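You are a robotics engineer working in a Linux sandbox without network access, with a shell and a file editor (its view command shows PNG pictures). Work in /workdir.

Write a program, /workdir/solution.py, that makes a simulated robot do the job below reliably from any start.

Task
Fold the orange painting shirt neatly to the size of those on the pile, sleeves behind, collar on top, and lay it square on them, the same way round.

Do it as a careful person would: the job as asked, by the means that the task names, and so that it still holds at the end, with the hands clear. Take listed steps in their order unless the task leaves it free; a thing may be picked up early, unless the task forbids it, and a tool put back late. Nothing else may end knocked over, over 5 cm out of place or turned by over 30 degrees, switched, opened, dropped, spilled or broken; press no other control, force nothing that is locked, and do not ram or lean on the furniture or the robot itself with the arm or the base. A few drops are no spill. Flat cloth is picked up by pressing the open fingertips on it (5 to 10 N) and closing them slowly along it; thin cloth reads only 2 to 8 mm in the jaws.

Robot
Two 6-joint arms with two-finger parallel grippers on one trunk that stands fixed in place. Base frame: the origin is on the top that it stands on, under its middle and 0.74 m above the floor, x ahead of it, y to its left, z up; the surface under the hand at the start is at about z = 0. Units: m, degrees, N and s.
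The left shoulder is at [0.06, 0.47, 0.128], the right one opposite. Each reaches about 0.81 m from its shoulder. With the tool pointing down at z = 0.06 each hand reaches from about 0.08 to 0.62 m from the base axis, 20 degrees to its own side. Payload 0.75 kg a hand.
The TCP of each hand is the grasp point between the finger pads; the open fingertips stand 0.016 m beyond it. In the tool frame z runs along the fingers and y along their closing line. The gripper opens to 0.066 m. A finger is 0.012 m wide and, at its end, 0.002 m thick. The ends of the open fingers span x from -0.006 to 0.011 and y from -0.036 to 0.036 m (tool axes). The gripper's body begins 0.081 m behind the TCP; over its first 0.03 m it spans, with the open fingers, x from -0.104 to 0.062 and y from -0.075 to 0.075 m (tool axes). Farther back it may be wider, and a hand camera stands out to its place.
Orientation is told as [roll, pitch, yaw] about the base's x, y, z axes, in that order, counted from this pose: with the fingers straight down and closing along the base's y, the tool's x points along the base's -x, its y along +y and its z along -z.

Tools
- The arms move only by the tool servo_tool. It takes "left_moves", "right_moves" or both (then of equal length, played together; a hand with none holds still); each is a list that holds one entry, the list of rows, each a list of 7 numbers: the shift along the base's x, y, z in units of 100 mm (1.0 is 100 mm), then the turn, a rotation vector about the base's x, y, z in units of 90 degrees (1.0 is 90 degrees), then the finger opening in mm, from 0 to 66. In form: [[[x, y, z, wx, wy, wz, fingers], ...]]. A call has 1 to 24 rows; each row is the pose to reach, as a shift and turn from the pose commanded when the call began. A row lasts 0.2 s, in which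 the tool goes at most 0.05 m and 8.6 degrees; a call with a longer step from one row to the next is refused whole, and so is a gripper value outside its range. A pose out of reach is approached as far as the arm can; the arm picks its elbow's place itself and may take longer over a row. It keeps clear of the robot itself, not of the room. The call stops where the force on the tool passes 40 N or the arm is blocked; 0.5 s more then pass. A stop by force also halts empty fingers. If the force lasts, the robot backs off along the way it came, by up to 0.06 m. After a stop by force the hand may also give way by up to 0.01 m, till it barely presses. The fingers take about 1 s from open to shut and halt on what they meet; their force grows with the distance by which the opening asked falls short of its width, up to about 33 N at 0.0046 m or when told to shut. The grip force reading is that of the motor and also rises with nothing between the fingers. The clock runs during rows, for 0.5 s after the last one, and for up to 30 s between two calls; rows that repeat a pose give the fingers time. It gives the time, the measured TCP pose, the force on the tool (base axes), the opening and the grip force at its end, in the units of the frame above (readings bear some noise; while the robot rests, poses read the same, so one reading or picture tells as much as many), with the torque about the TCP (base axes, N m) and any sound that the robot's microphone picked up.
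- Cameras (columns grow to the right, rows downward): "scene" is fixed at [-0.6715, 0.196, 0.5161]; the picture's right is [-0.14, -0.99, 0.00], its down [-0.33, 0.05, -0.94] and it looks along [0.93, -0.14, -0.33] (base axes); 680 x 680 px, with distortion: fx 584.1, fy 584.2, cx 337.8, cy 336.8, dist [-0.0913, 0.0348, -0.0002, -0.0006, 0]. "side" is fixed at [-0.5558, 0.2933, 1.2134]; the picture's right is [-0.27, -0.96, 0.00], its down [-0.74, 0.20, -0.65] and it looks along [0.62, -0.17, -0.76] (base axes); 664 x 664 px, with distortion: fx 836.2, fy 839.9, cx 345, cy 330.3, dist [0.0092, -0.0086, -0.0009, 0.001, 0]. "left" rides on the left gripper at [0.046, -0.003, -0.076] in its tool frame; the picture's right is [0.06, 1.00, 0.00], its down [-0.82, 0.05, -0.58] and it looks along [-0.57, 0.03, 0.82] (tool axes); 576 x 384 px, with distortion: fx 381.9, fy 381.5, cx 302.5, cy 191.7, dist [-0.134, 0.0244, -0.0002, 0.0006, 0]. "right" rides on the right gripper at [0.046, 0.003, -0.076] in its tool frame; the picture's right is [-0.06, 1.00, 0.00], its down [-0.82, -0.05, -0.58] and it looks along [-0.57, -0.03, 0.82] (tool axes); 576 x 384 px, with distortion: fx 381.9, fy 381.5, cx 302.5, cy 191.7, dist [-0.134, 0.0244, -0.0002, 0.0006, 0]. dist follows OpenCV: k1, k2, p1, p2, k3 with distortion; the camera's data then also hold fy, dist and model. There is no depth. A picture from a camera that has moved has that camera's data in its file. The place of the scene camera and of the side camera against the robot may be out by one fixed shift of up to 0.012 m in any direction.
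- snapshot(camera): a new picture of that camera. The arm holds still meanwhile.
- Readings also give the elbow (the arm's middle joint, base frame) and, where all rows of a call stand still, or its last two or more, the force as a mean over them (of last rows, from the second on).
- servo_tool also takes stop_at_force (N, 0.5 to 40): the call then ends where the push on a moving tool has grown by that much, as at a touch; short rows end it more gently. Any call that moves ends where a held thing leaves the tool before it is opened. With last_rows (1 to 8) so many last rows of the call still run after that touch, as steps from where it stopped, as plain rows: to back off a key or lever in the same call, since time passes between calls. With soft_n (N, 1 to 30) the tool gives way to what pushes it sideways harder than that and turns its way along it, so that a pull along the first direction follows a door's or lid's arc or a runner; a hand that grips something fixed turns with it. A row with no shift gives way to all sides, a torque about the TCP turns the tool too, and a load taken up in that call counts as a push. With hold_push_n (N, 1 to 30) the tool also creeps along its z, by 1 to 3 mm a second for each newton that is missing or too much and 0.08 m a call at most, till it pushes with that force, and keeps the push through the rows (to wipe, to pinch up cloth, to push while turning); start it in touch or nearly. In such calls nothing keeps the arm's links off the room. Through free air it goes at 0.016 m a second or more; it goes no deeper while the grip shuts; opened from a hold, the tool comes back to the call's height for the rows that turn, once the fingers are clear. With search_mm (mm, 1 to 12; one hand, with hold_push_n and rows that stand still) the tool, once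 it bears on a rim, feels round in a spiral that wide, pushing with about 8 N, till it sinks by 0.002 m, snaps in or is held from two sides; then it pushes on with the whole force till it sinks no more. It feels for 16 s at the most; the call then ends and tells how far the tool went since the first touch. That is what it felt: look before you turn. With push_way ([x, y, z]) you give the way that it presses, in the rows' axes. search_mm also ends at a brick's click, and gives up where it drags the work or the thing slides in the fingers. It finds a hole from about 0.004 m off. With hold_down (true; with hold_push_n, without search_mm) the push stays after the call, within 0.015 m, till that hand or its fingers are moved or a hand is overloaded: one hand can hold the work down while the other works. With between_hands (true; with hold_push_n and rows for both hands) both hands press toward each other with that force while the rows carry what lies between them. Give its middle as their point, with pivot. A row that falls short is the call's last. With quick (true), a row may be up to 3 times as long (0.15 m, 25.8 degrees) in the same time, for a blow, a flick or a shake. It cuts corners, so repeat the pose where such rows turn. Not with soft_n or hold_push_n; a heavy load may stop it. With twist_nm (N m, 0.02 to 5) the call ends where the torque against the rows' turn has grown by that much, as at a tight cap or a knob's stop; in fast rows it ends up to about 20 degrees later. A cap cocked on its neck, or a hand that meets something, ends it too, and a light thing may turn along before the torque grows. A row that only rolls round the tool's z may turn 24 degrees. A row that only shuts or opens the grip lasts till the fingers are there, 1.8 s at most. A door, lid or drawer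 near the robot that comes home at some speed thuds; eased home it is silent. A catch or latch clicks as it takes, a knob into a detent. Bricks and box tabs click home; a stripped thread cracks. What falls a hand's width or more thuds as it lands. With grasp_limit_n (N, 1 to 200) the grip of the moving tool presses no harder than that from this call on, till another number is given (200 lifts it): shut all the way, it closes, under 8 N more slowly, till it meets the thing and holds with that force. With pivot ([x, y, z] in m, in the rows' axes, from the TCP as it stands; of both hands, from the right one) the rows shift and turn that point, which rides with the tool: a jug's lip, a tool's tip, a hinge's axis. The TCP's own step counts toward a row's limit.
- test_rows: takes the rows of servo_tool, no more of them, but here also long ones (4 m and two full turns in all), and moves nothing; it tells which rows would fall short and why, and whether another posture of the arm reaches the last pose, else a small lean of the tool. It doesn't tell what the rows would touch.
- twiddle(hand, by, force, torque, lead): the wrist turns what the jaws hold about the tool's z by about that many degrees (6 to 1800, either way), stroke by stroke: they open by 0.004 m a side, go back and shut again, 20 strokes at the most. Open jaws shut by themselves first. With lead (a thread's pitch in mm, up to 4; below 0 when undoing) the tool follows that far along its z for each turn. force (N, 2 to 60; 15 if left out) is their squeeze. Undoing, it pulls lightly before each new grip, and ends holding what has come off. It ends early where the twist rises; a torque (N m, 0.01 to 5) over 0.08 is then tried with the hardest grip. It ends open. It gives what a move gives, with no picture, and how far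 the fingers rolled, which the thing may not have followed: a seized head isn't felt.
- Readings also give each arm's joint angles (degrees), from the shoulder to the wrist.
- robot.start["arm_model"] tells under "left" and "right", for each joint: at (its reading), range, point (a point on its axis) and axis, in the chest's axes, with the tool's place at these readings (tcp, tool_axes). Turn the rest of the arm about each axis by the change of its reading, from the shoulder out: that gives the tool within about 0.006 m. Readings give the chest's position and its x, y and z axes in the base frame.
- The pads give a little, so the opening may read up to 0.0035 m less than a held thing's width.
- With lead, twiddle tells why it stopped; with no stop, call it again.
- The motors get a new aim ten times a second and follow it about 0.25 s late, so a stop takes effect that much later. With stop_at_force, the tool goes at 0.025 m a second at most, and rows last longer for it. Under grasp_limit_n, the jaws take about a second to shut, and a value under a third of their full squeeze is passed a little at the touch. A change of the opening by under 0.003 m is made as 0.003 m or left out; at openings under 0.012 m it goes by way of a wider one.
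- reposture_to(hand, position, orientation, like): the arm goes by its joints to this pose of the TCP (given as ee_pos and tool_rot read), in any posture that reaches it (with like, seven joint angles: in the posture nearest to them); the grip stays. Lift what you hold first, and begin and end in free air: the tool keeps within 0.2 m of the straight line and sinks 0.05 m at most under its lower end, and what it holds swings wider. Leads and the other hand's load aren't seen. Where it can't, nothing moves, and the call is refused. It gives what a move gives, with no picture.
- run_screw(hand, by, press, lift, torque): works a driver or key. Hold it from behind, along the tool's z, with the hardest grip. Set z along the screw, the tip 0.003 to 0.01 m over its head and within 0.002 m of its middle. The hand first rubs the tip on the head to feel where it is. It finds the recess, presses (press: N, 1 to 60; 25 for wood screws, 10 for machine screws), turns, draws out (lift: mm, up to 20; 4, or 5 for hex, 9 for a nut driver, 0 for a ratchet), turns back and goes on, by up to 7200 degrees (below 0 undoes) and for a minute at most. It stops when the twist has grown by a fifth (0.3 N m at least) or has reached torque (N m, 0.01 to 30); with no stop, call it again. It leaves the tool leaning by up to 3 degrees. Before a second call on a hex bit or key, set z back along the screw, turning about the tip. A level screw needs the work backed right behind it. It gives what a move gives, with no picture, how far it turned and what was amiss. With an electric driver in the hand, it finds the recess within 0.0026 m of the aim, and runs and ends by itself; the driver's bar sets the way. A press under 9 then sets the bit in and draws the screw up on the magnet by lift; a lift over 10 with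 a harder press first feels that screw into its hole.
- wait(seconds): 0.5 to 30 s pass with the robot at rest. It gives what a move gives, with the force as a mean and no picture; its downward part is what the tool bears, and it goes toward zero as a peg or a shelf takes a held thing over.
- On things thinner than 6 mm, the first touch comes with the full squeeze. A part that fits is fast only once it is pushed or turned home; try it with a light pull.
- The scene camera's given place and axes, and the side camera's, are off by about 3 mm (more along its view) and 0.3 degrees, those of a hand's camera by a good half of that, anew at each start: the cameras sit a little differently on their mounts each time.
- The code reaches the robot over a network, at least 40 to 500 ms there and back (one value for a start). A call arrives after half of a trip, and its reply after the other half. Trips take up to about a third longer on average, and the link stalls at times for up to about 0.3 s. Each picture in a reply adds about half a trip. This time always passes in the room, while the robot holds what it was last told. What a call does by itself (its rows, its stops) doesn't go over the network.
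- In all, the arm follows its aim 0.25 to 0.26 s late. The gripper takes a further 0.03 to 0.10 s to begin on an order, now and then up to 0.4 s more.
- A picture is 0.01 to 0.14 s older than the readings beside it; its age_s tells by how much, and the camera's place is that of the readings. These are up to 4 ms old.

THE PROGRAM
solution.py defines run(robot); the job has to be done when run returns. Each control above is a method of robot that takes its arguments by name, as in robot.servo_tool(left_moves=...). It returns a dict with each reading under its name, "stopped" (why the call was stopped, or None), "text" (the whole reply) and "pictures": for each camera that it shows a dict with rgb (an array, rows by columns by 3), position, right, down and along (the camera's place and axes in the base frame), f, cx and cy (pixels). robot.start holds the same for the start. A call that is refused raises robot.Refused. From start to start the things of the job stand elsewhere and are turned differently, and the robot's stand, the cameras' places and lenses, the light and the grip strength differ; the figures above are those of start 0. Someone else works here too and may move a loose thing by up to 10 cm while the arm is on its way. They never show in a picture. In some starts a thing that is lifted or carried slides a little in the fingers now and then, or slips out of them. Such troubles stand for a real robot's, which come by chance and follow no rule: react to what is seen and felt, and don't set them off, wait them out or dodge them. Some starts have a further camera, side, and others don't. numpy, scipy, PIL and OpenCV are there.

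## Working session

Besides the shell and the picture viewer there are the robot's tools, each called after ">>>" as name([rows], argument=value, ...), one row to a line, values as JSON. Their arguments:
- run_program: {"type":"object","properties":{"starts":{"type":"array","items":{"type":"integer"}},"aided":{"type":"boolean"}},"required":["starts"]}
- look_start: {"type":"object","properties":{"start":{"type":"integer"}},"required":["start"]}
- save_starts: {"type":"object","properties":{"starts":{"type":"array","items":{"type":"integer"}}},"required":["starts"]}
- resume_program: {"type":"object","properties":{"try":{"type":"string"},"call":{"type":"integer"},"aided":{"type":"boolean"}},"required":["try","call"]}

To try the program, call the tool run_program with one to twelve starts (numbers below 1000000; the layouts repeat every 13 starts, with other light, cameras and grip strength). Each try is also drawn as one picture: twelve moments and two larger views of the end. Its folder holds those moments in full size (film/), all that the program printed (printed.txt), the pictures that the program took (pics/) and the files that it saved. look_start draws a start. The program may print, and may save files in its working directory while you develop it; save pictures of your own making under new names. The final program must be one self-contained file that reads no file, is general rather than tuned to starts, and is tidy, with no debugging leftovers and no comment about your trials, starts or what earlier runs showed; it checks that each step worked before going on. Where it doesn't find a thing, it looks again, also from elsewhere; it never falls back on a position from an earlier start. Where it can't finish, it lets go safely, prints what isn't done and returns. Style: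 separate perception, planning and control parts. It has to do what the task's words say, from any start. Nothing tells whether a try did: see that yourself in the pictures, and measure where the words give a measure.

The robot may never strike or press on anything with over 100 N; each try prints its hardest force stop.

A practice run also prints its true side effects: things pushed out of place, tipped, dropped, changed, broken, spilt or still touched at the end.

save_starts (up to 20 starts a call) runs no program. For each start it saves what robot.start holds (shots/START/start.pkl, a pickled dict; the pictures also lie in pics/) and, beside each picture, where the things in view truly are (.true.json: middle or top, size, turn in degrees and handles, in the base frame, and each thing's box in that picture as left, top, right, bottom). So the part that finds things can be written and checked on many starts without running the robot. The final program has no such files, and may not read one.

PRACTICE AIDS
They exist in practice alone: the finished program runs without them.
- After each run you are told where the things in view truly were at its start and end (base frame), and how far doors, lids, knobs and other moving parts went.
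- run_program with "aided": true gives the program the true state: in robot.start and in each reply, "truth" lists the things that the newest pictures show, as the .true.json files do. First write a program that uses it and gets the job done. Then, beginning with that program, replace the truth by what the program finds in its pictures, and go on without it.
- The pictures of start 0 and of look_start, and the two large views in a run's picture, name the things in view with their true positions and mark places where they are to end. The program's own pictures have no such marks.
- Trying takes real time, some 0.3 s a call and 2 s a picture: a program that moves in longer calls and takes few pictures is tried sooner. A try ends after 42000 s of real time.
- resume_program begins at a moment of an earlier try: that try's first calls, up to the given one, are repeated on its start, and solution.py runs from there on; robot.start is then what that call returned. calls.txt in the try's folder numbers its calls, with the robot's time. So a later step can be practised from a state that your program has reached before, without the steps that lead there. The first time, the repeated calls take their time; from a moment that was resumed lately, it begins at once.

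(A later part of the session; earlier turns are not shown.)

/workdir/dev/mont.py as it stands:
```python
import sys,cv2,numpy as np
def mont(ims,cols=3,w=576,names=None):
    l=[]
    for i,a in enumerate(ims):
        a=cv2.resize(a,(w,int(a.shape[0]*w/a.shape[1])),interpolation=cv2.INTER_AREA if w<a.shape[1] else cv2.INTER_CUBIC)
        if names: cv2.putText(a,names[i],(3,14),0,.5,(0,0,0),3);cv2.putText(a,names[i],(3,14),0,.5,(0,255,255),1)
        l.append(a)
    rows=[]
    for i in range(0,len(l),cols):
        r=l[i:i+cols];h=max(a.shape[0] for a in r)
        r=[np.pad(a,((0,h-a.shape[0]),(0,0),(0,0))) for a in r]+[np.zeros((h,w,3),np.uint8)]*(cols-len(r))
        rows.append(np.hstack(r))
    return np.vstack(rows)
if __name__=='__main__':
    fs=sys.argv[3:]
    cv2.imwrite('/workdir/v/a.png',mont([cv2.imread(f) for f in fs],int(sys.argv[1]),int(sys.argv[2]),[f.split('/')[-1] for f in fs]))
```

```bash
cd /workdir && cat src/30_control.py dev/hooks.py dev/ld.py dev/build.sh
```

```text
# ======================================================================================
# Control: moving the arms, pinching and letting go
# ======================================================================================

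OPEN = 66.0
JOINT_FRICTION = np.radians([0.1, 0.42, 0.42, 0.15, 0.15, 0.1])
# Sag of each joint by the lever of the elbow, of the wrist and of the tool (radians per metre).
JOINT_SAG = np.radians([[0, 0, 0], [1.22, 1.63, 1.5], [0, 1.55, 0.6], [0, 0, 2.4], [0, 0, 1.5], [0, 0, 0]])


def sag(hand, q):
    """How far the soft joints give under the arm's weight."""
    def heights(q):
        elbow, tcp, axes = arm_chain(hand, q)
        tool = TOOL_LENGTH * axes[..., 2, 2]
        return np.stack([elbow[..., 2], tcp[..., 2] - tool, tool], -1)

    levers = (heights(q[..., None, :] + 1e-4 * np.eye(6)) - heights(q)[..., None, :]) / 1e-4
    return -(JOINT_SAG * levers).sum(-1)


class Arms:
    """Both arms, driven by true joint angles: reading errors, sag and friction are made up for here."""

    def __init__(self, robot):
        self.robot = robot
        self.reply = robot.start
        self.room = Room()
        self.errors = {hand: np.zeros(9) for hand in HANDS}
        self.opening = {hand: OPEN for hand in HANDS}
        self.posture, self.order, self.drift = {}, {}, {}
        for hand in HANDS:
            self.catch_up(hand)

    def read_joints(self, hand):
        axes = Rotation.from_euler("xyz", self.reply[f"{hand}_tool_rot"], degrees=True).as_matrix() @ TOOL_DOWN
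        return joints_for(hand, np.array(self.reply[f"{hand}_ee_pos"]), axes)[0]

    def catch_up(self, hand):
        """Take the arm's aim from its readings, as at the start or after a call that was cut short."""
        q = self.read_joints(hand)
        self.posture[hand] = q + self.errors[hand][:6]
        self.order[hand] = tool_pose(hand, q - sag(hand, q))
        self.drift[hand] = np.zeros(6)

    def set_errors(self, errors):
        for hand in HANDS:
            self.posture[hand] = self.posture[hand] + (errors[hand] - self.errors[hand])[:6]
        self.errors = errors

    def tip(self, hand, measured=False):
        """The lower edge of the fingertips, as aimed at or as measured."""
        q = self.read_joints(hand) + self.errors[hand][:6] if measured else self.posture[hand]
        tcp, axes = tool_pose(hand, q)
        return tcp - tcp_at(np.zeros(3), axes)

    def holds(self, hand):
        return self.opening[hand] == 0 and self.reply[f"{hand}_grip_width"] > 0.0007

    def view(self, camera):
        view = View(self.robot.snapshot(camera=camera)["pictures"][camera])
        if camera in HANDS:
            view.ride_on(camera, self.read_joints(camera))
            view.correct(self.errors[camera])
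        return view

    def orders_for(self, hand, track):
        """The poses to ask for so that the arm truly follows the track."""
        aims, before = [], self.posture[hand]
        for q in track:
            self.drift[hand] = np.clip(self.drift[hand] + (q - before) / np.radians(0.6), -1, 1)
            aims.append(q + JOINT_FRICTION * self.drift[hand])
            before = q
        return tool_pose(hand, np.array(aims) - sag(hand, track) - self.errors[hand][:6])

    def play(self, tracks, openings=None, quick=False):
        """Follow tracks of joint angles, a row each; rows that are too long for one step are split."""
        count = len(next(iter(tracks.values())))
        tracks = {hand: np.vstack([self.posture[hand], track]) for hand, track in tracks.items()}
        longest, widest = (0.135, np.radians(23.5)) if quick else (0.0425, np.radians(7.2))
        parts = np.ones(count)
        for hand, track in tracks.items():
            tcp, axes = tool_pose(hand, track)
            parts = np.max([parts, norm(np.diff(tcp, axis=0)) / longest,
                            norm(turn_between(axes[:-1], axes[1:])) / widest], 0)
        times = np.concatenate([i + np.arange(1, n + 1) / n for i, n in enumerate(np.ceil(parts).astype(int))])
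        grips = {hand: np.broadcast_to((openings or {}).get(hand, self.opening[hand]), count) for hand in tracks}
        for chunk in np.array_split(times, np.ceil(len(times) / 24)):
            self.send({hand: np.stack([np.interp(chunk, np.arange(count + 1), joint) for joint in track.T], -1)
                       for hand, track in tracks.items()},
                      {hand: grips[hand][np.ceil(chunk - 1e-9).astype(int) - 1] for hand in tracks}, quick)

    def send(self, tracks, openings, quick):
        moves = {}
        for hand, track in tracks.items():
            tcp, axes = self.orders_for(hand, track)
            origin, origin_axes = self.order[hand]
            steps = norm(np.diff(np.vstack([origin, tcp]), axis=0))
            turns = norm(turn_between(np.concatenate([[origin_axes], axes[:-1]]), axes))
            quick = bool(quick or steps.max() > 0.0498 or turns.max() > np.radians(8.5))
            moves[f"{hand}_moves"] = [np.column_stack(
                [10 * (tcp - origin), turn_between(origin_axes, axes) / (np.pi / 2), openings[hand]]).tolist()]
            self.posture[hand], self.order[hand] = track[-1], (tcp[-1], axes[-1])
            self.opening[hand] = float(openings[hand][-1])
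        self.reply = self.robot.servo_tool(**moves, **({"quick": True} if quick else {}))
        astray = [hand for hand in tracks if norm(self.tip(hand, True) - self.tip(hand)) > 0.035]
        if self.reply["stopped"] or astray:
            for hand in tracks:
                self.catch_up(hand)
            raise Trouble(f"a move was cut short ({self.reply['stopped'] or 'it fell short'})")

    def go(self, postures, openings=None):
        """Move through free air."""
        fixed = [hand for hand in HANDS if self.opening[hand] == 0 and hand not in postures]
        rows = free_route(self.posture, {**self.posture, **postures}, self.room, fixed)
        moving = [hand for hand in HANDS if hand in postures or np.abs(rows[hand] - self.posture[hand]).max() > 1e-6]
        self.play({hand: np.vstack([rows[hand], rows[hand][-1]]) for hand in moving}, openings, quick=True)

    def take_up(self, postures, opening=OPEN):
        """Go to these postures with empty hands; an arm that has none is parked."""
        goal = {hand: np.r_[PARKED[:5], self.posture[hand][5]] for hand in HANDS}
        goal = {hand: q for hand, q in goal.items()
                if np.abs(q - self.posture[hand]).max() > 1e-3 or self.opening[hand] != OPEN}
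        if goal or postures:
            self.go({**goal, **postures}, {hand: opening if hand in postures else OPEN for hand in HANDS})

    def pinch(self, move, deeper):
        """Press the open fingertips on the cloth, shut them and lift them a little."""
        rows = {}
        for hand, track in move.tracks.items():
            tcp, axes = tool_pose(hand, track[move.pinch])
            press = max(0.025 * norm((tcp - SHOULDER[hand])[:2]) ** 2 - 0.002, 0.001) + deeper
            poses = tcp + np.array([0.008, -press, -press - 2e-4, -press, -press - 2e-4, -press - 2e-4])[:, None] * UP
            rows[hand] = np.vstack([track[1:move.pinch], joints_for(hand, poses, axes)[0], track[move.pinch + 1]])
        openings = move.opening * np.r_[np.ones(move.pinch + 2), 0.7, 0.4, 0, 0]
        self.play(rows, dict.fromkeys(rows, openings))

    def carry_out(self, move, deeper=0.0):
        """Pinch the cloth, carry it along the move's tracks, let go and draw back. False if a pinch missed."""
        self.take_up({hand: track[0] for hand, track in move.tracks.items()}, move.opening)
        self.pinch(move, deeper)
        held = all(self.holds(hand) for hand in move.tracks)
        if held:
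            order = np.r_[move.pinch + 2:move.release + 1, move.release, move.release:move.count]
            shut = move.release - move.pinch
        else:
            order, shut = np.r_[move.pinch + 1, move.pinch - 1:-1:-1], 0
        openings = np.where(np.arange(len(order)) < shut, 0, move.parting)
        self.play({hand: track[order] for hand, track in move.tracks.items()}, dict.fromkeys(move.tracks, openings))
        return held

    def lead(self, hand, places):
        """Move one hand's fingertips on from where they are, through these places."""
        stroke = Stroke(trace([waypoint(np.array([place]), 0, 0) for place in [self.tip(hand), *places]])[:, 0])
        tracks, _ = plan_strokes({hand: stroke}, self.room, self.posture)
        self.play({hand: tracks[hand][1:]})

    def open(self, hands, opening):
        self.play({hand: self.posture[hand][None] for hand in hands}, dict.fromkeys(hands, opening))



# ---------------- dev hooks
import pickle, time, os, re, traceback
np.set_printoptions(precision=4, suppress=True, linewidth=220)
class Dev:
    calls=0; truth=None; state={}; f=None; t0=time.time()
def log(*a):
    if Dev.f is None: Dev.f=open('log.txt','a')
    print(*a,file=Dev.f,flush=True)
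def shirt_truth():
    return next((t for t in Dev.truth or [] if 'painting' in t['name']),None)
def start_no(): return int(re.search(r'start(\d+)',os.getcwd()).group(1))
class Proxy:
    def __init__(s,r): s.r=r; s.start=r.start; s.Refused=r.Refused; Dev.truth=r.start.get('truth')
    def __getattr__(s,n):
        def f(**k):
            o=getattr(s.r,n)(**k); Dev.calls+=1
            if o.get('truth') and any('painting' in t['name'] for t in o['truth']): Dev.truth=o['truth']
            return o
        return f
def save_state(arms):
    d={k:v for k,v in arms.__dict__.items() if k not in('robot','room')}; d['room']=dict(arms.room.__dict__)
    pickle.dump((d,Dev.state),open(f'd/st{Dev.calls:03d}.pkl','wb'))
def load_arms(robot,path):
    d,Dev.state=pickle.load(open(path,'rb')); a=Arms.__new__(Arms); a.__dict__.update(d); a.room=Room(); a.room.__dict__.update(d['room']); a.robot=robot
    Dev.calls=int(re.search(r'st(\d+)\.pkl',path).group(1)); return a
_send,_view=Arms.send,Arms.view
def send(self,tracks,openings,quick):
    try: _send(self,tracks,openings,quick)
    finally:
        o=self.reply
        x=[l for l in o['text'].split('\n') if not l.startswith(('left_','right_','clock','chest','left joints','right joints'))]
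        for h in tracks:
            log(f"#{Dev.calls} t={o['clock']:.1f} r={time.time()-Dev.t0:.0f} {h[0]} n={len(tracks[h])}{'q' if quick else ''} tip",self.tip(h).round(3),'err',((self.tip(h,True)-self.tip(h))*1e3).round(1),'q',np.degrees(self.posture[h]).round().astype(int),'F',o[h+'_wrist_force'],'w',round(o[h+'_grip_width']*1e3,1),o[h+'_finger_force'],o['stopped'] or '',x or '')
        save_state(self)
def view(self,camera):
    v=_view(self,camera); d=dict(v.__dict__); d['rgb']=cv2.imencode('.png',v.rgb)[1]; d['truth']=Dev.truth
    pickle.dump(d,open(f'd/v{Dev.calls:03d}_{camera}.pkl','wb')); t=shirt_truth(); v.no=Dev.calls
    log(f'#{Dev.calls} view {camera}',*([t['own_corners'],t['neck'],t['lies_open'],t['top_z']] if t else []))
    if hasattr(self,'mount'): save_state(self)
    return v
Arms.send,Arms.view=send,view
def show(rgb,name,marks=(),polys=()):
    a=cv2.resize(rgb,None,fx=2,fy=2,interpolation=cv2.INTER_LINEAR)
    for p in polys: cv2.polylines(a,[np.int32(to_cells(p)[:,::-1]*2+1)],True,(0,255,0),1)
    for m in marks: cv2.circle(a,tuple(np.int32(to_cells(m)[::-1]*2+1).tolist()),4,(0,255,255),-1)
    cv2.imwrite(f'm{Dev.calls:03d}_{name}.jpg',a[::-1,::-1,::-1])
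def lie_polys(lie):
    m=lie.depth(MAP_XY)>0
    P=lie.place(around(PATTERN,.004))
    for f in lie.folds: P=np.where(f.beyond(P)[:,None]>0,f.mirror(P),P)
    return [P]
def draw(rgb,marks=(),polys=(),cloth=None,half=.33,z=2):
    a=cv2.resize(rgb,None,fx=z,fy=z,interpolation=cv2.INTER_LINEAR)
    for p in polys: cv2.polylines(a,[np.int32(to_cells(p)[:,::-1]*z+z/2)],True,(0,255,0),1)
    for m in marks: cv2.circle(a,tuple(np.int32(to_cells(m)[::-1]*z+z/2).tolist()),4,(0,255,255),-1)
    if cloth is not None:
        P=MAP_XY[cloth]; c=np.int32(to_cells((P.min(0)+P.max(0))/2)*z); n=int(half/CELL*z)
        a=np.pad(a,((n,n),(n,n),(0,0)))[c[0]:c[0]+2*n,c[1]:c[1]+2*n]
    return np.ascontiguousarray(a[::-1,::-1,::-1])
os.makedirs('d',exist_ok=True) if 'runs' in os.getcwd() else None

def VAR(name,options,salt=0):
    """balanced choice by start number"""
    import zlib
    k=STARTS.index(start_no()) if start_no() in STARTS else start_no()%12
    p=np.random.default_rng(zlib.crc32(name.encode())+salt).permutation(12); v=options[p[k]%len(options)]; log('VAR',name,v); return v
STARTS=[]; LIMIT=5400
class TimeUp(Exception): pass
def note(sight,name,lie=None,marks=(),polys=()):
    cv2.imwrite(f'm{Dev.calls:03d}_{name}.jpg',draw(sight.rgb,marks,(lie_polys(lie) if lie else [])+list(polys),sight.cloth))
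    if lie: log('LIE',name,'misfit',round(lie.misfit(sight)*1e3,1),'lack',round(lie.lack(sight).max()*1e3),lie.frame.origin,round(np.degrees(lie.frame.angle)),'strain',lie.strain.round(3),'folds',len(lie.folds),'print',sight.petals.sum())
_rec=recognise
def recognise(sight):
    lie=_rec(sight)
    if 'runs' in os.getcwd(): note(sight,'rec',lie)
    return lie
_look,_act,_co,_settle,_lg=Job.look,Job.act,Arms.carry_out,Job.settle_in,Job.let_go
def look(self,*a,**k):
    s=_look(self,*a,**k); Dev.state.update(bench=self.bench,expected=self.expected); save_state(self.arms)
    pickle.dump(([v.no for v in s.views],s.height,pack_bench(self.bench)),open(f'd/look{Dev.calls:03d}.pkl','wb')); return s
def pack_bench(b): p=b.pile; return {**b.__dict__,'pile':(p.frame.origin,p.frame.angle,p.height,p.tail,p.width)}
def unpack_bench(d):
    b=Bench.__new__(Bench); b.__dict__.update(d); p=d['pile']; b.pile=Pile(Frame(*p[:2]),*p[2:]); return b
def save_state(arms):
    d={k:v for k,v in arms.__dict__.items() if k not in('robot','room')}; d['room']=dict(arms.room.__dict__)
    st=dict(Dev.state)
    if 'bench' in st: st['bench']=pack_bench(st['bench'])
    pickle.dump((d,st),open(f'd/st{Dev.calls:03d}.pkl','wb'))
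_mi=Move.__init__
def mi(self,*a,**k):
    self.name=[f.name for f in traceback.extract_stack() if f.name.startswith('plan_')][0][5:]; self.waypoints=a[2]
    try: _mi(self,*a,**k)
    except Trouble as e: log('noplan',self.name,e); raise
Move.__init__=mi
def co(self,move,*a):
    if time.time()-Dev.t0>LIMIT: raise TimeUp()
    log('MOVE',move.name,round(move.cost,2),move.count,'from',move.waypoints[0][:,:3].round(3).tolist(),'to',move.waypoints[-1][:,:3].round(3).tolist(),a)
    r=_co(self,move,*a); log('held',r); Dev.last=move; return r
Arms.carry_out=co
def settle(self):
    _settle(self); b=self.bench; p=b.pile
    log('BENCH',b.back,b.front,b.walls,b.folder,p.corners().mean(0),np.degrees(p.frame.angle),p.height,p.tail,p.width,{h:np.degrees(e[:6]).round(1) for h,e in self.arms.errors.items()})
def lg(self): log('LETGO',traceback.format_exc().split('\n')[-2]); _lg(self)
Job.look,Job.settle_in,Job.let_go=look,settle,lg
_pc=posture_costs
def posture_costs(hand,stroke,room,other):
    c,q=_pc(hand,stroke,room,other); bad=np.nonzero(~np.isfinite(c).any((1,2)))[0]
    if len(bad): log('blocked',hand,type(other).__name__,bad,stroke.points[bad[0]].round(3))
    return c,q
import sys,glob,pickle,os
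sys.path.insert(0,'/workdir/dev')
from lib import *
from mont import mont
def ldv(f):
    d=pickle.load(open(f,'rb')); v=View.__new__(View); v.__dict__.update(d); v.rgb=cv2.imdecode(d['rgb'],1); return v
def vw(run,k,n): return ldv(glob.glob(f'/workdir/runs/{run:03d}_start{k}/d/v{n:03d}_*.pkl')[0])
def patch(v,c,ang,w,h,z=.004,s=.001):
    """picture up = heading ang"""
    i,j=np.indices((int(h/s),int(w/s))); u=heading(ang)
    P=np.asarray(c)[:2]+((h/2-i*s)[...,None])*u+((w/2-j*s)[...,None])*across(u)
    return v.sample(at_height(P,z))[...,::-1].copy()
def grid(a,step=50):
    a=a.copy(); a[::step,::3]=(0,255,255); a[::3,::step]=(0,255,255); return a
#!/bin/bash
cd /workdir
if [ $# = 0 ]; then cat src/*.py > solution.py; else cat src/*.py dev/hooks.py "$@" > solution.py; fi
cat src/*.py dev/hooks.py > dev/lib.py
python3 -m py_compile solution.py && echo built; date
```

>>> run_program(starts=[0,1,2,3,4,5,6,7,9,10,11,12], aided=true)

```text
start 0: the program ran to its end; ended at 387 s after 148 calls; force stops 0; side effects: none; picture: runs/007_start0/film.png
truly, at the start (base frame, m): orange painting shirt middle [0.197, 0.194, 0.028], its own corners (two of the hem, then the upper outer ends) [[0.133, 0.184, 0.002], [0.195, 0.116, 0.002], [0.234, 0.104, 0.001], [0.123, 0.25, 0.001]], the middle of its top edge [0.297, 0.217, 0.002], 20% lying open; folded orange shirt middle [0.241, -0.158, 0.031], turned -83.0 degrees; folded orange shirt middle [0.253, -0.148, 0.01], turned -86.0 degrees
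truly, at the end (base frame, m): orange painting shirt middle [0.232, 0.181, 0.005], its own corners (two of the hem, then the upper outer ends) [[0.358, -0.025, 0.002], [0.118, -0.039, 0.002], [-0.017, 0.27, 0.004], [0.459, 0.289, 0.011]], the middle of its top edge [0.214, 0.363, 0.002], 93% lying open; folded orange shirt middle [0.241, -0.158, 0.031], turned -83.0 degrees; folded orange shirt middle [0.253, -0.148, 0.01], turned -86.0 degrees

start 1: the program ran to its end; ended at 401 s after 143 calls; force stops 0; side effects: none; picture: runs/007_start1/film.png
truly, at the start (base frame, m): orange painting shirt middle [0.127, 0.1, 0.028], its own corners (two of the hem, then the upper outer ends) [[0.069, 0.13, 0.002], [0.08, 0.039, 0.002], [0.105, 0.006, 0.001], [0.1, 0.189, 0.001]], the middle of its top edge [0.221, 0.06, 0.002], 21% lying open; folded orange shirt middle [0.136, -0.265, 0.031], turned -100.0 degrees; folded orange shirt middle [0.145, -0.267, 0.01], turned -103.0 degrees
truly, at the end (base frame, m): orange painting shirt middle [0.264, 0.295, 0.014], its own corners (two of the hem, then the upper outer ends) [[0.222, 0.06, 0.011], [0.235, 0.103, 0.021], [0.285, 0.4, 0.001], [0.2, 0.258, 0.001]], the middle of its top edge [0.291, 0.466, 0.002], 38% lying open; folded orange shirt middle [0.136, -0.265, 0.031], turned -100.0 degrees; folded orange shirt middle [0.145, -0.267, 0.01], turned -103.0 degrees

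start 2: the program ran to its end; ended at 371 s after 126 calls; force stops 0; side effects: none; picture: runs/007_start2/film.png
truly, at the start (base frame, m): orange painting shirt middle [0.191, -0.222, 0.028], its own corners (two of the hem, then the upper outer ends) [[0.256, -0.231, 0.002], [0.216, -0.148, 0.002], [0.182, -0.126, 0.001], [0.246, -0.297, 0.001]], the middle of its top edge [0.09, -0.215, 0.002], 21% lying open; orange paint pot middle [0.349, 0.74, 0.024], turned -90.0 degrees; folded orange shirt middle [0.21, 0.25, 0.031], turned 77.0 degrees; black paint pot middle [0.275, 0.74, 0.024], turned -90.0 degrees; folded orange shirt middle [0.2, 0.25, 0.01], turned 74.0 degrees; blue paint pot middle [0.201, 0.74, 0.024], turned -90.0 degrees; purple paint pot middle [0.386, 0.81, 0.024], turned -90.0 degrees; yellow paint pot middle [0.238, 0.81, 0.024], turned -90.0 degrees; green paint pot middle [0.127, 0.74, 0.024], turned -90.0 degrees; red paint pot middle [0.164, 0.81, 0.024], turned -90.0 degrees
truly, at the end (base frame, m): orange painting shirt middle [0.311, -0.074, 0.013], its own corners (two of the hem, then the upper outer ends) [[0.198, -0.329, 0.022], [0.289, -0.059, 0.035], [0.438, 0.068, 0.009], [0.209, 0.012, 0.01]], the middle of its top edge [0.437, 0.029, 0.002], 33% lying open; folded orange shirt middle [0.21, 0.25, 0.031], turned 77.0 degrees; folded orange shirt middle [0.2, 0.25, 0.01], turned 74.0 degrees

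start 3: the program ran to its end; ended at 327 s after 125 calls; force stops 1, the hardest at 70 N; side effects: none; picture: runs/007_start3/film.png
truly, at the start (base frame, m): orange painting shirt middle [0.189, 0.07, 0.028], its own corners (two of the hem, then the upper outer ends) [[0.124, 0.071, 0.002], [0.173, -0.006, 0.002], [0.21, -0.025, 0.001], [0.126, 0.138, 0.001]], the middle of its top edge [0.291, 0.074, 0.002], 20% lying open; folded orange shirt middle [0.29, -0.299, 0.031], turned -64.0 degrees; folded orange shirt middle [0.297, -0.294, 0.01], turned -66.0 degrees; green paint pot middle [0.273, -0.84, 0.024], turned 90.0 degrees
truly, at the end (base frame, m): orange painting shirt middle [0.391, 0.085, 0.006], its own corners (two of the hem, then the upper outer ends) [[0.385, -0.166, 0.002], [0.35, 0.007, 0.013], [0.59, 0.265, 0.018], [0.153, 0.067, 0.005]], the middle of its top edge [0.334, 0.259, 0.002], 72% lying open; folded orange shirt middle [0.29, -0.299, 0.031], turned -64.0 degrees; folded orange shirt middle [0.297, -0.294, 0.01], turned -66.0 degrees

start 4: the program ran to its end; ended at 362 s after 153 calls; force stops 0; side effects: none; picture: runs/007_start4/film.png
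truly, at the start (base frame, m): orange painting shirt middle [0.222, 0.113, 0.028], its own corners (two of the hem, then the upper outer ends) [[0.169, 0.152, 0.002], [0.166, 0.06, 0.002], [0.186, 0.024, 0.001], [0.209, 0.206, 0.001]], the middle of its top edge [0.309, 0.06, 0.002], 20% lying open; folded orange shirt middle [0.28, -0.243, 0.031], turned -118.0 degrees; folded orange shirt middle [0.289, -0.24, 0.01], turned -120.0 degrees
truly, at the end (base frame, m): orange painting shirt middle [0.225, 0.37, 0.016], its own corners (two of the hem, then the upper outer ends) [[0.148, 0.146, 0.009], [0.174, 0.241, 0.002], [0.185, 0.471, 0.005], [0.242, 0.284, 0.015]], the middle of its top edge [0.286, 0.51, 0.023], 29% lying open; folded orange shirt middle [0.28, -0.243, 0.031], turned -118.0 degrees; folded orange shirt middle [0.289, -0.24, 0.01], turned -120.0 degrees

start 5: the program ran to its end; ended at 385 s after 142 calls; force stops 2, the hardest at 40 N; side effects: none; picture: runs/007_start5/film.png
truly, at the start (base frame, m): orange painting shirt middle [0.203, -0.112, 0.028], its own corners (two of the hem, then the upper outer ends) [[0.266, -0.129, 0.002], [0.237, -0.042, 0.002], [0.206, -0.015, 0.001], [0.248, -0.194, 0.001]], the middle of its top edge [0.103, -0.092, 0.002], 20% lying open; folded orange shirt middle [0.15, 0.251, 0.031], turned 124.0 degrees; orange paint pot middle [0.299, 0.79, 0.024], turned -90.0 degrees; folded orange shirt middle [0.146, 0.245, 0.01], turned 122.0 degrees; black paint pot middle [0.225, 0.79, 0.024], turned -90.0 degrees
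truly, at the end (base frame, m): orange painting shirt middle [0.25, -0.3, 0.015], its own corners (two of the hem, then the upper outer ends) [[0.19, -0.093, 0.003], [0.123, -0.141, 0.01], [0.191, -0.405, 0.005], [0.249, -0.301, 0.001]], the middle of its top edge [0.334, -0.471, 0.007], 32% lying open; folded orange shirt middle [0.15, 0.251, 0.031], turned 124.0 degrees; folded orange shirt middle [0.146, 0.245, 0.01], turned 122.0 degrees

start 6: the program ran to its end; ended at 378 s after 124 calls; force stops 0; side effects: none; picture: runs/007_start6/film.png
truly, at the start (base frame, m): orange painting shirt middle [0.215, -0.261, 0.028], its own corners (two of the hem, then the upper outer ends) [[0.28, -0.268, 0.002], [0.238, -0.187, 0.002], [0.204, -0.165, 0.001], [0.272, -0.335, 0.001]], the middle of its top edge [0.113, -0.256, 0.002], 20% lying open; folded orange shirt middle [0.219, 0.263, 0.031], turned 93.0 degrees; orange paint pot middle [0.349, 0.74, 0.024], turned -90.0 degrees; folded orange shirt middle [0.208, 0.257, 0.01], turned 90.0 degrees; black paint pot middle [0.275, 0.74, 0.024], turned -90.0 degrees; blue paint pot middle [0.201, 0.74, 0.024], turned -90.0 degrees; purple paint pot middle [0.386, 0.81, 0.024], turned -90.0 degrees; teal paint pot middle [0.312, 0.81, 0.024], turned -90.0 degrees; yellow paint pot middle [0.238, 0.81, 0.024], turned -90.0 degrees; green paint pot middle [0.127, 0.74, 0.024], turned -90.0 degrees; red paint pot middle [0.164, 0.81, 0.024], turned -90.0 degrees
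truly, at the end (base frame, m): orange painting shirt middle [0.317, -0.043, 0.012], its own corners (two of the hem, then the upper outer ends) [[0.324, -0.284, 0.009], [0.238, -0.211, 0.003], [0.302, 0.135, 0.006], [0.156, 0.006, 0.011]], the middle of its top edge [0.381, 0.129, 0.01], 43% lying open; folded orange shirt middle [0.219, 0.263, 0.031], turned 93.0 degrees

start 7: the program ran to its end; ended at 376 s after 124 calls; force stops 0; side effects: none; picture: runs/007_start7/film.png
truly, at the start (base frame, m): orange painting shirt middle [0.145, 0.095, 0.028], its own corners (two of the hem, then the upper outer ends) [[0.087, 0.125, 0.002], [0.098, 0.034, 0.002], [0.122, 0.001, 0.001], [0.118, 0.184, 0.001]], the middle of its top edge [0.239, 0.055, 0.002], 21% lying open; folded orange shirt middle [0.192, -0.236, 0.031], turned -80.0 degrees; folded orange shirt middle [0.203, -0.224, 0.01], turned -83.0 degrees
truly, at the end (base frame, m): orange painting shirt middle [0.224, 0.14, 0.004], its own corners (two of the hem, then the upper outer ends) [[0.309, -0.04, 0.002], [0.086, -0.075, 0.001], [-0.015, 0.265, 0.011], [0.464, 0.226, 0.007]], the middle of its top edge [0.229, 0.334, 0.002], 94% lying open; folded orange shirt middle [0.192, -0.236, 0.031], turned -80.0 degrees; folded orange shirt middle [0.203, -0.224, 0.01], turned -83.0 degrees

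start 9: the program ran to its end; ended at 359 s after 143 calls; force stops 1, the hardest at 40 N; side effects: none; picture: runs/007_start9/film.png
truly, at the start (base frame, m): orange painting shirt middle [0.199, 0.123, 0.028], its own corners (two of the hem, then the upper outer ends) [[0.135, 0.138, 0.002], [0.168, 0.052, 0.002], [0.199, 0.026, 0.001], [0.151, 0.203, 0.001]], the middle of its top edge [0.3, 0.106, 0.002], 21% lying open; folded orange shirt middle [0.279, -0.297, 0.031], turned -108.0 degrees; folded orange shirt middle [0.288, -0.296, 0.01], turned -110.0 degrees; green paint pot middle [0.273, -0.84, 0.024], turned 90.0 degrees
truly, at the end (base frame, m): orange painting shirt middle [0.242, 0.094, 0.006], its own corners (two of the hem, then the upper outer ends) [[0.395, -0.13, 0.003], [0.106, -0.104, 0.022], [0.008, 0.215, 0.01], [0.455, 0.155, 0.01]], the middle of its top edge [0.231, 0.238, 0.003], 87% lying open; folded orange shirt middle [0.279, -0.297, 0.031], turned -108.0 degrees; folded orange shirt middle [0.288, -0.296, 0.01], turned -110.0 degrees

start 10: the program ran to its end; ended at 373 s after 195 calls; force stops 2, the hardest at 43 N; side effects: none; picture: runs/007_start10/film.png
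truly, at the start (base frame, m): orange painting shirt middle [0.189, 0.184, 0.028], its own corners (two of the hem, then the upper outer ends) [[0.124, 0.181, 0.002], [0.179, 0.107, 0.002], [0.216, 0.091, 0.001], [0.121, 0.248, 0.001]], the middle of its top edge [0.291, 0.196, 0.002], 20% lying open; folded orange shirt middle [0.213, -0.253, 0.031], turned -62.0 degrees; folded orange shirt middle [0.22, -0.248, 0.01], turned -65.0 degrees; green paint pot middle [0.273, -0.74, 0.024], turned 90.0 degrees; blue paint pot middle [0.199, -0.74, 0.024], turned 90.0 degrees; pink paint pot middle [0.31, -0.81, 0.024], turned 90.0 degrees; red paint pot middle [0.236, -0.81, 0.024], turned 90.0 degrees; black paint pot middle [0.125, -0.74, 0.024], turned 90.0 degrees; yellow paint pot middle [0.162, -0.81, 0.024], turned 90.0 degrees
truly, at the end (base frame, m): orange painting shirt middle [0.197, 0.325, 0.013], its own corners (two of the hem, then the upper outer ends) [[0.303, 0.5, 0.014], [0.278, 0.314, 0.028], [0.066, 0.17, 0.012], [0.296, 0.231, 0.021]], the middle of its top edge [0.145, 0.247, 0.004], 42% lying open

start 11: the program ran to its end; ended at 426 s after 143 calls; force stops 0; side effects: none; picture: runs/007_start11/film.png
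truly, at the start (base frame, m): orange painting shirt middle [0.194, -0.232, 0.028], its own corners (two of the hem, then the upper outer ends) [[0.259, -0.242, 0.002], [0.22, -0.159, 0.002], [0.186, -0.136, 0.001], [0.248, -0.308, 0.001]], the middle of its top edge [0.093, -0.224, 0.002], 20% lying open; orange paint pot middle [0.349, 0.74, 0.024], turned -90.0 degrees; black paint pot middle [0.275, 0.74, 0.024], turned -90.0 degrees; blue paint pot middle [0.201, 0.74, 0.024], turned -90.0 degrees; teal paint pot middle [0.312, 0.81, 0.024], turned -90.0 degrees; folded orange shirt middle [0.154, 0.21, 0.031], turned 77.0 degrees; folded orange shirt middle [0.145, 0.211, 0.01], turned 74.0 degrees; yellow paint pot middle [0.238, 0.81, 0.024], turned -90.0 degrees; green paint pot middle [0.127, 0.74, 0.024], turned -90.0 degrees; red paint pot middle [0.164, 0.81, 0.024], turned -90.0 degrees
truly, at the end (base frame, m): orange painting shirt middle [0.315, -0.118, 0.008], its own corners (two of the hem, then the upper outer ends) [[0.42, -0.354, 0.017], [0.396, -0.09, 0.003], [0.438, 0.121, 0.01], [0.239, -0.231, 0.001]], the middle of its top edge [0.206, 0.01, 0.005], 55% lying open

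start 12: the program ran to its end; ended at 363 s after 141 calls; force stops 0; side effects: none; picture: runs/007_start12/film.png
truly, at the start (base frame, m): orange painting shirt middle [0.223, -0.184, 0.028], its own corners (two of the hem, then the upper outer ends) [[0.285, -0.204, 0.002], [0.26, -0.115, 0.002], [0.23, -0.087, 0.001], [0.264, -0.267, 0.001]], the middle of its top edge [0.124, -0.159, 0.002], 20% lying open; orange paint pot middle [0.299, 0.79, 0.024], turned -90.0 degrees; black paint pot middle [0.225, 0.79, 0.024], turned -90.0 degrees
truly, at the end (base frame, m): orange painting shirt middle [0.286, -0.055, 0.006], its own corners (two of the hem, then the upper outer ends) [[0.383, -0.327, 0.01], [0.128, -0.186, 0.002], [0.2, 0.155, 0.005], [0.151, -0.065, 0.009]], the middle of its top edge [0.341, 0.118, 0.01], 61% lying open
```

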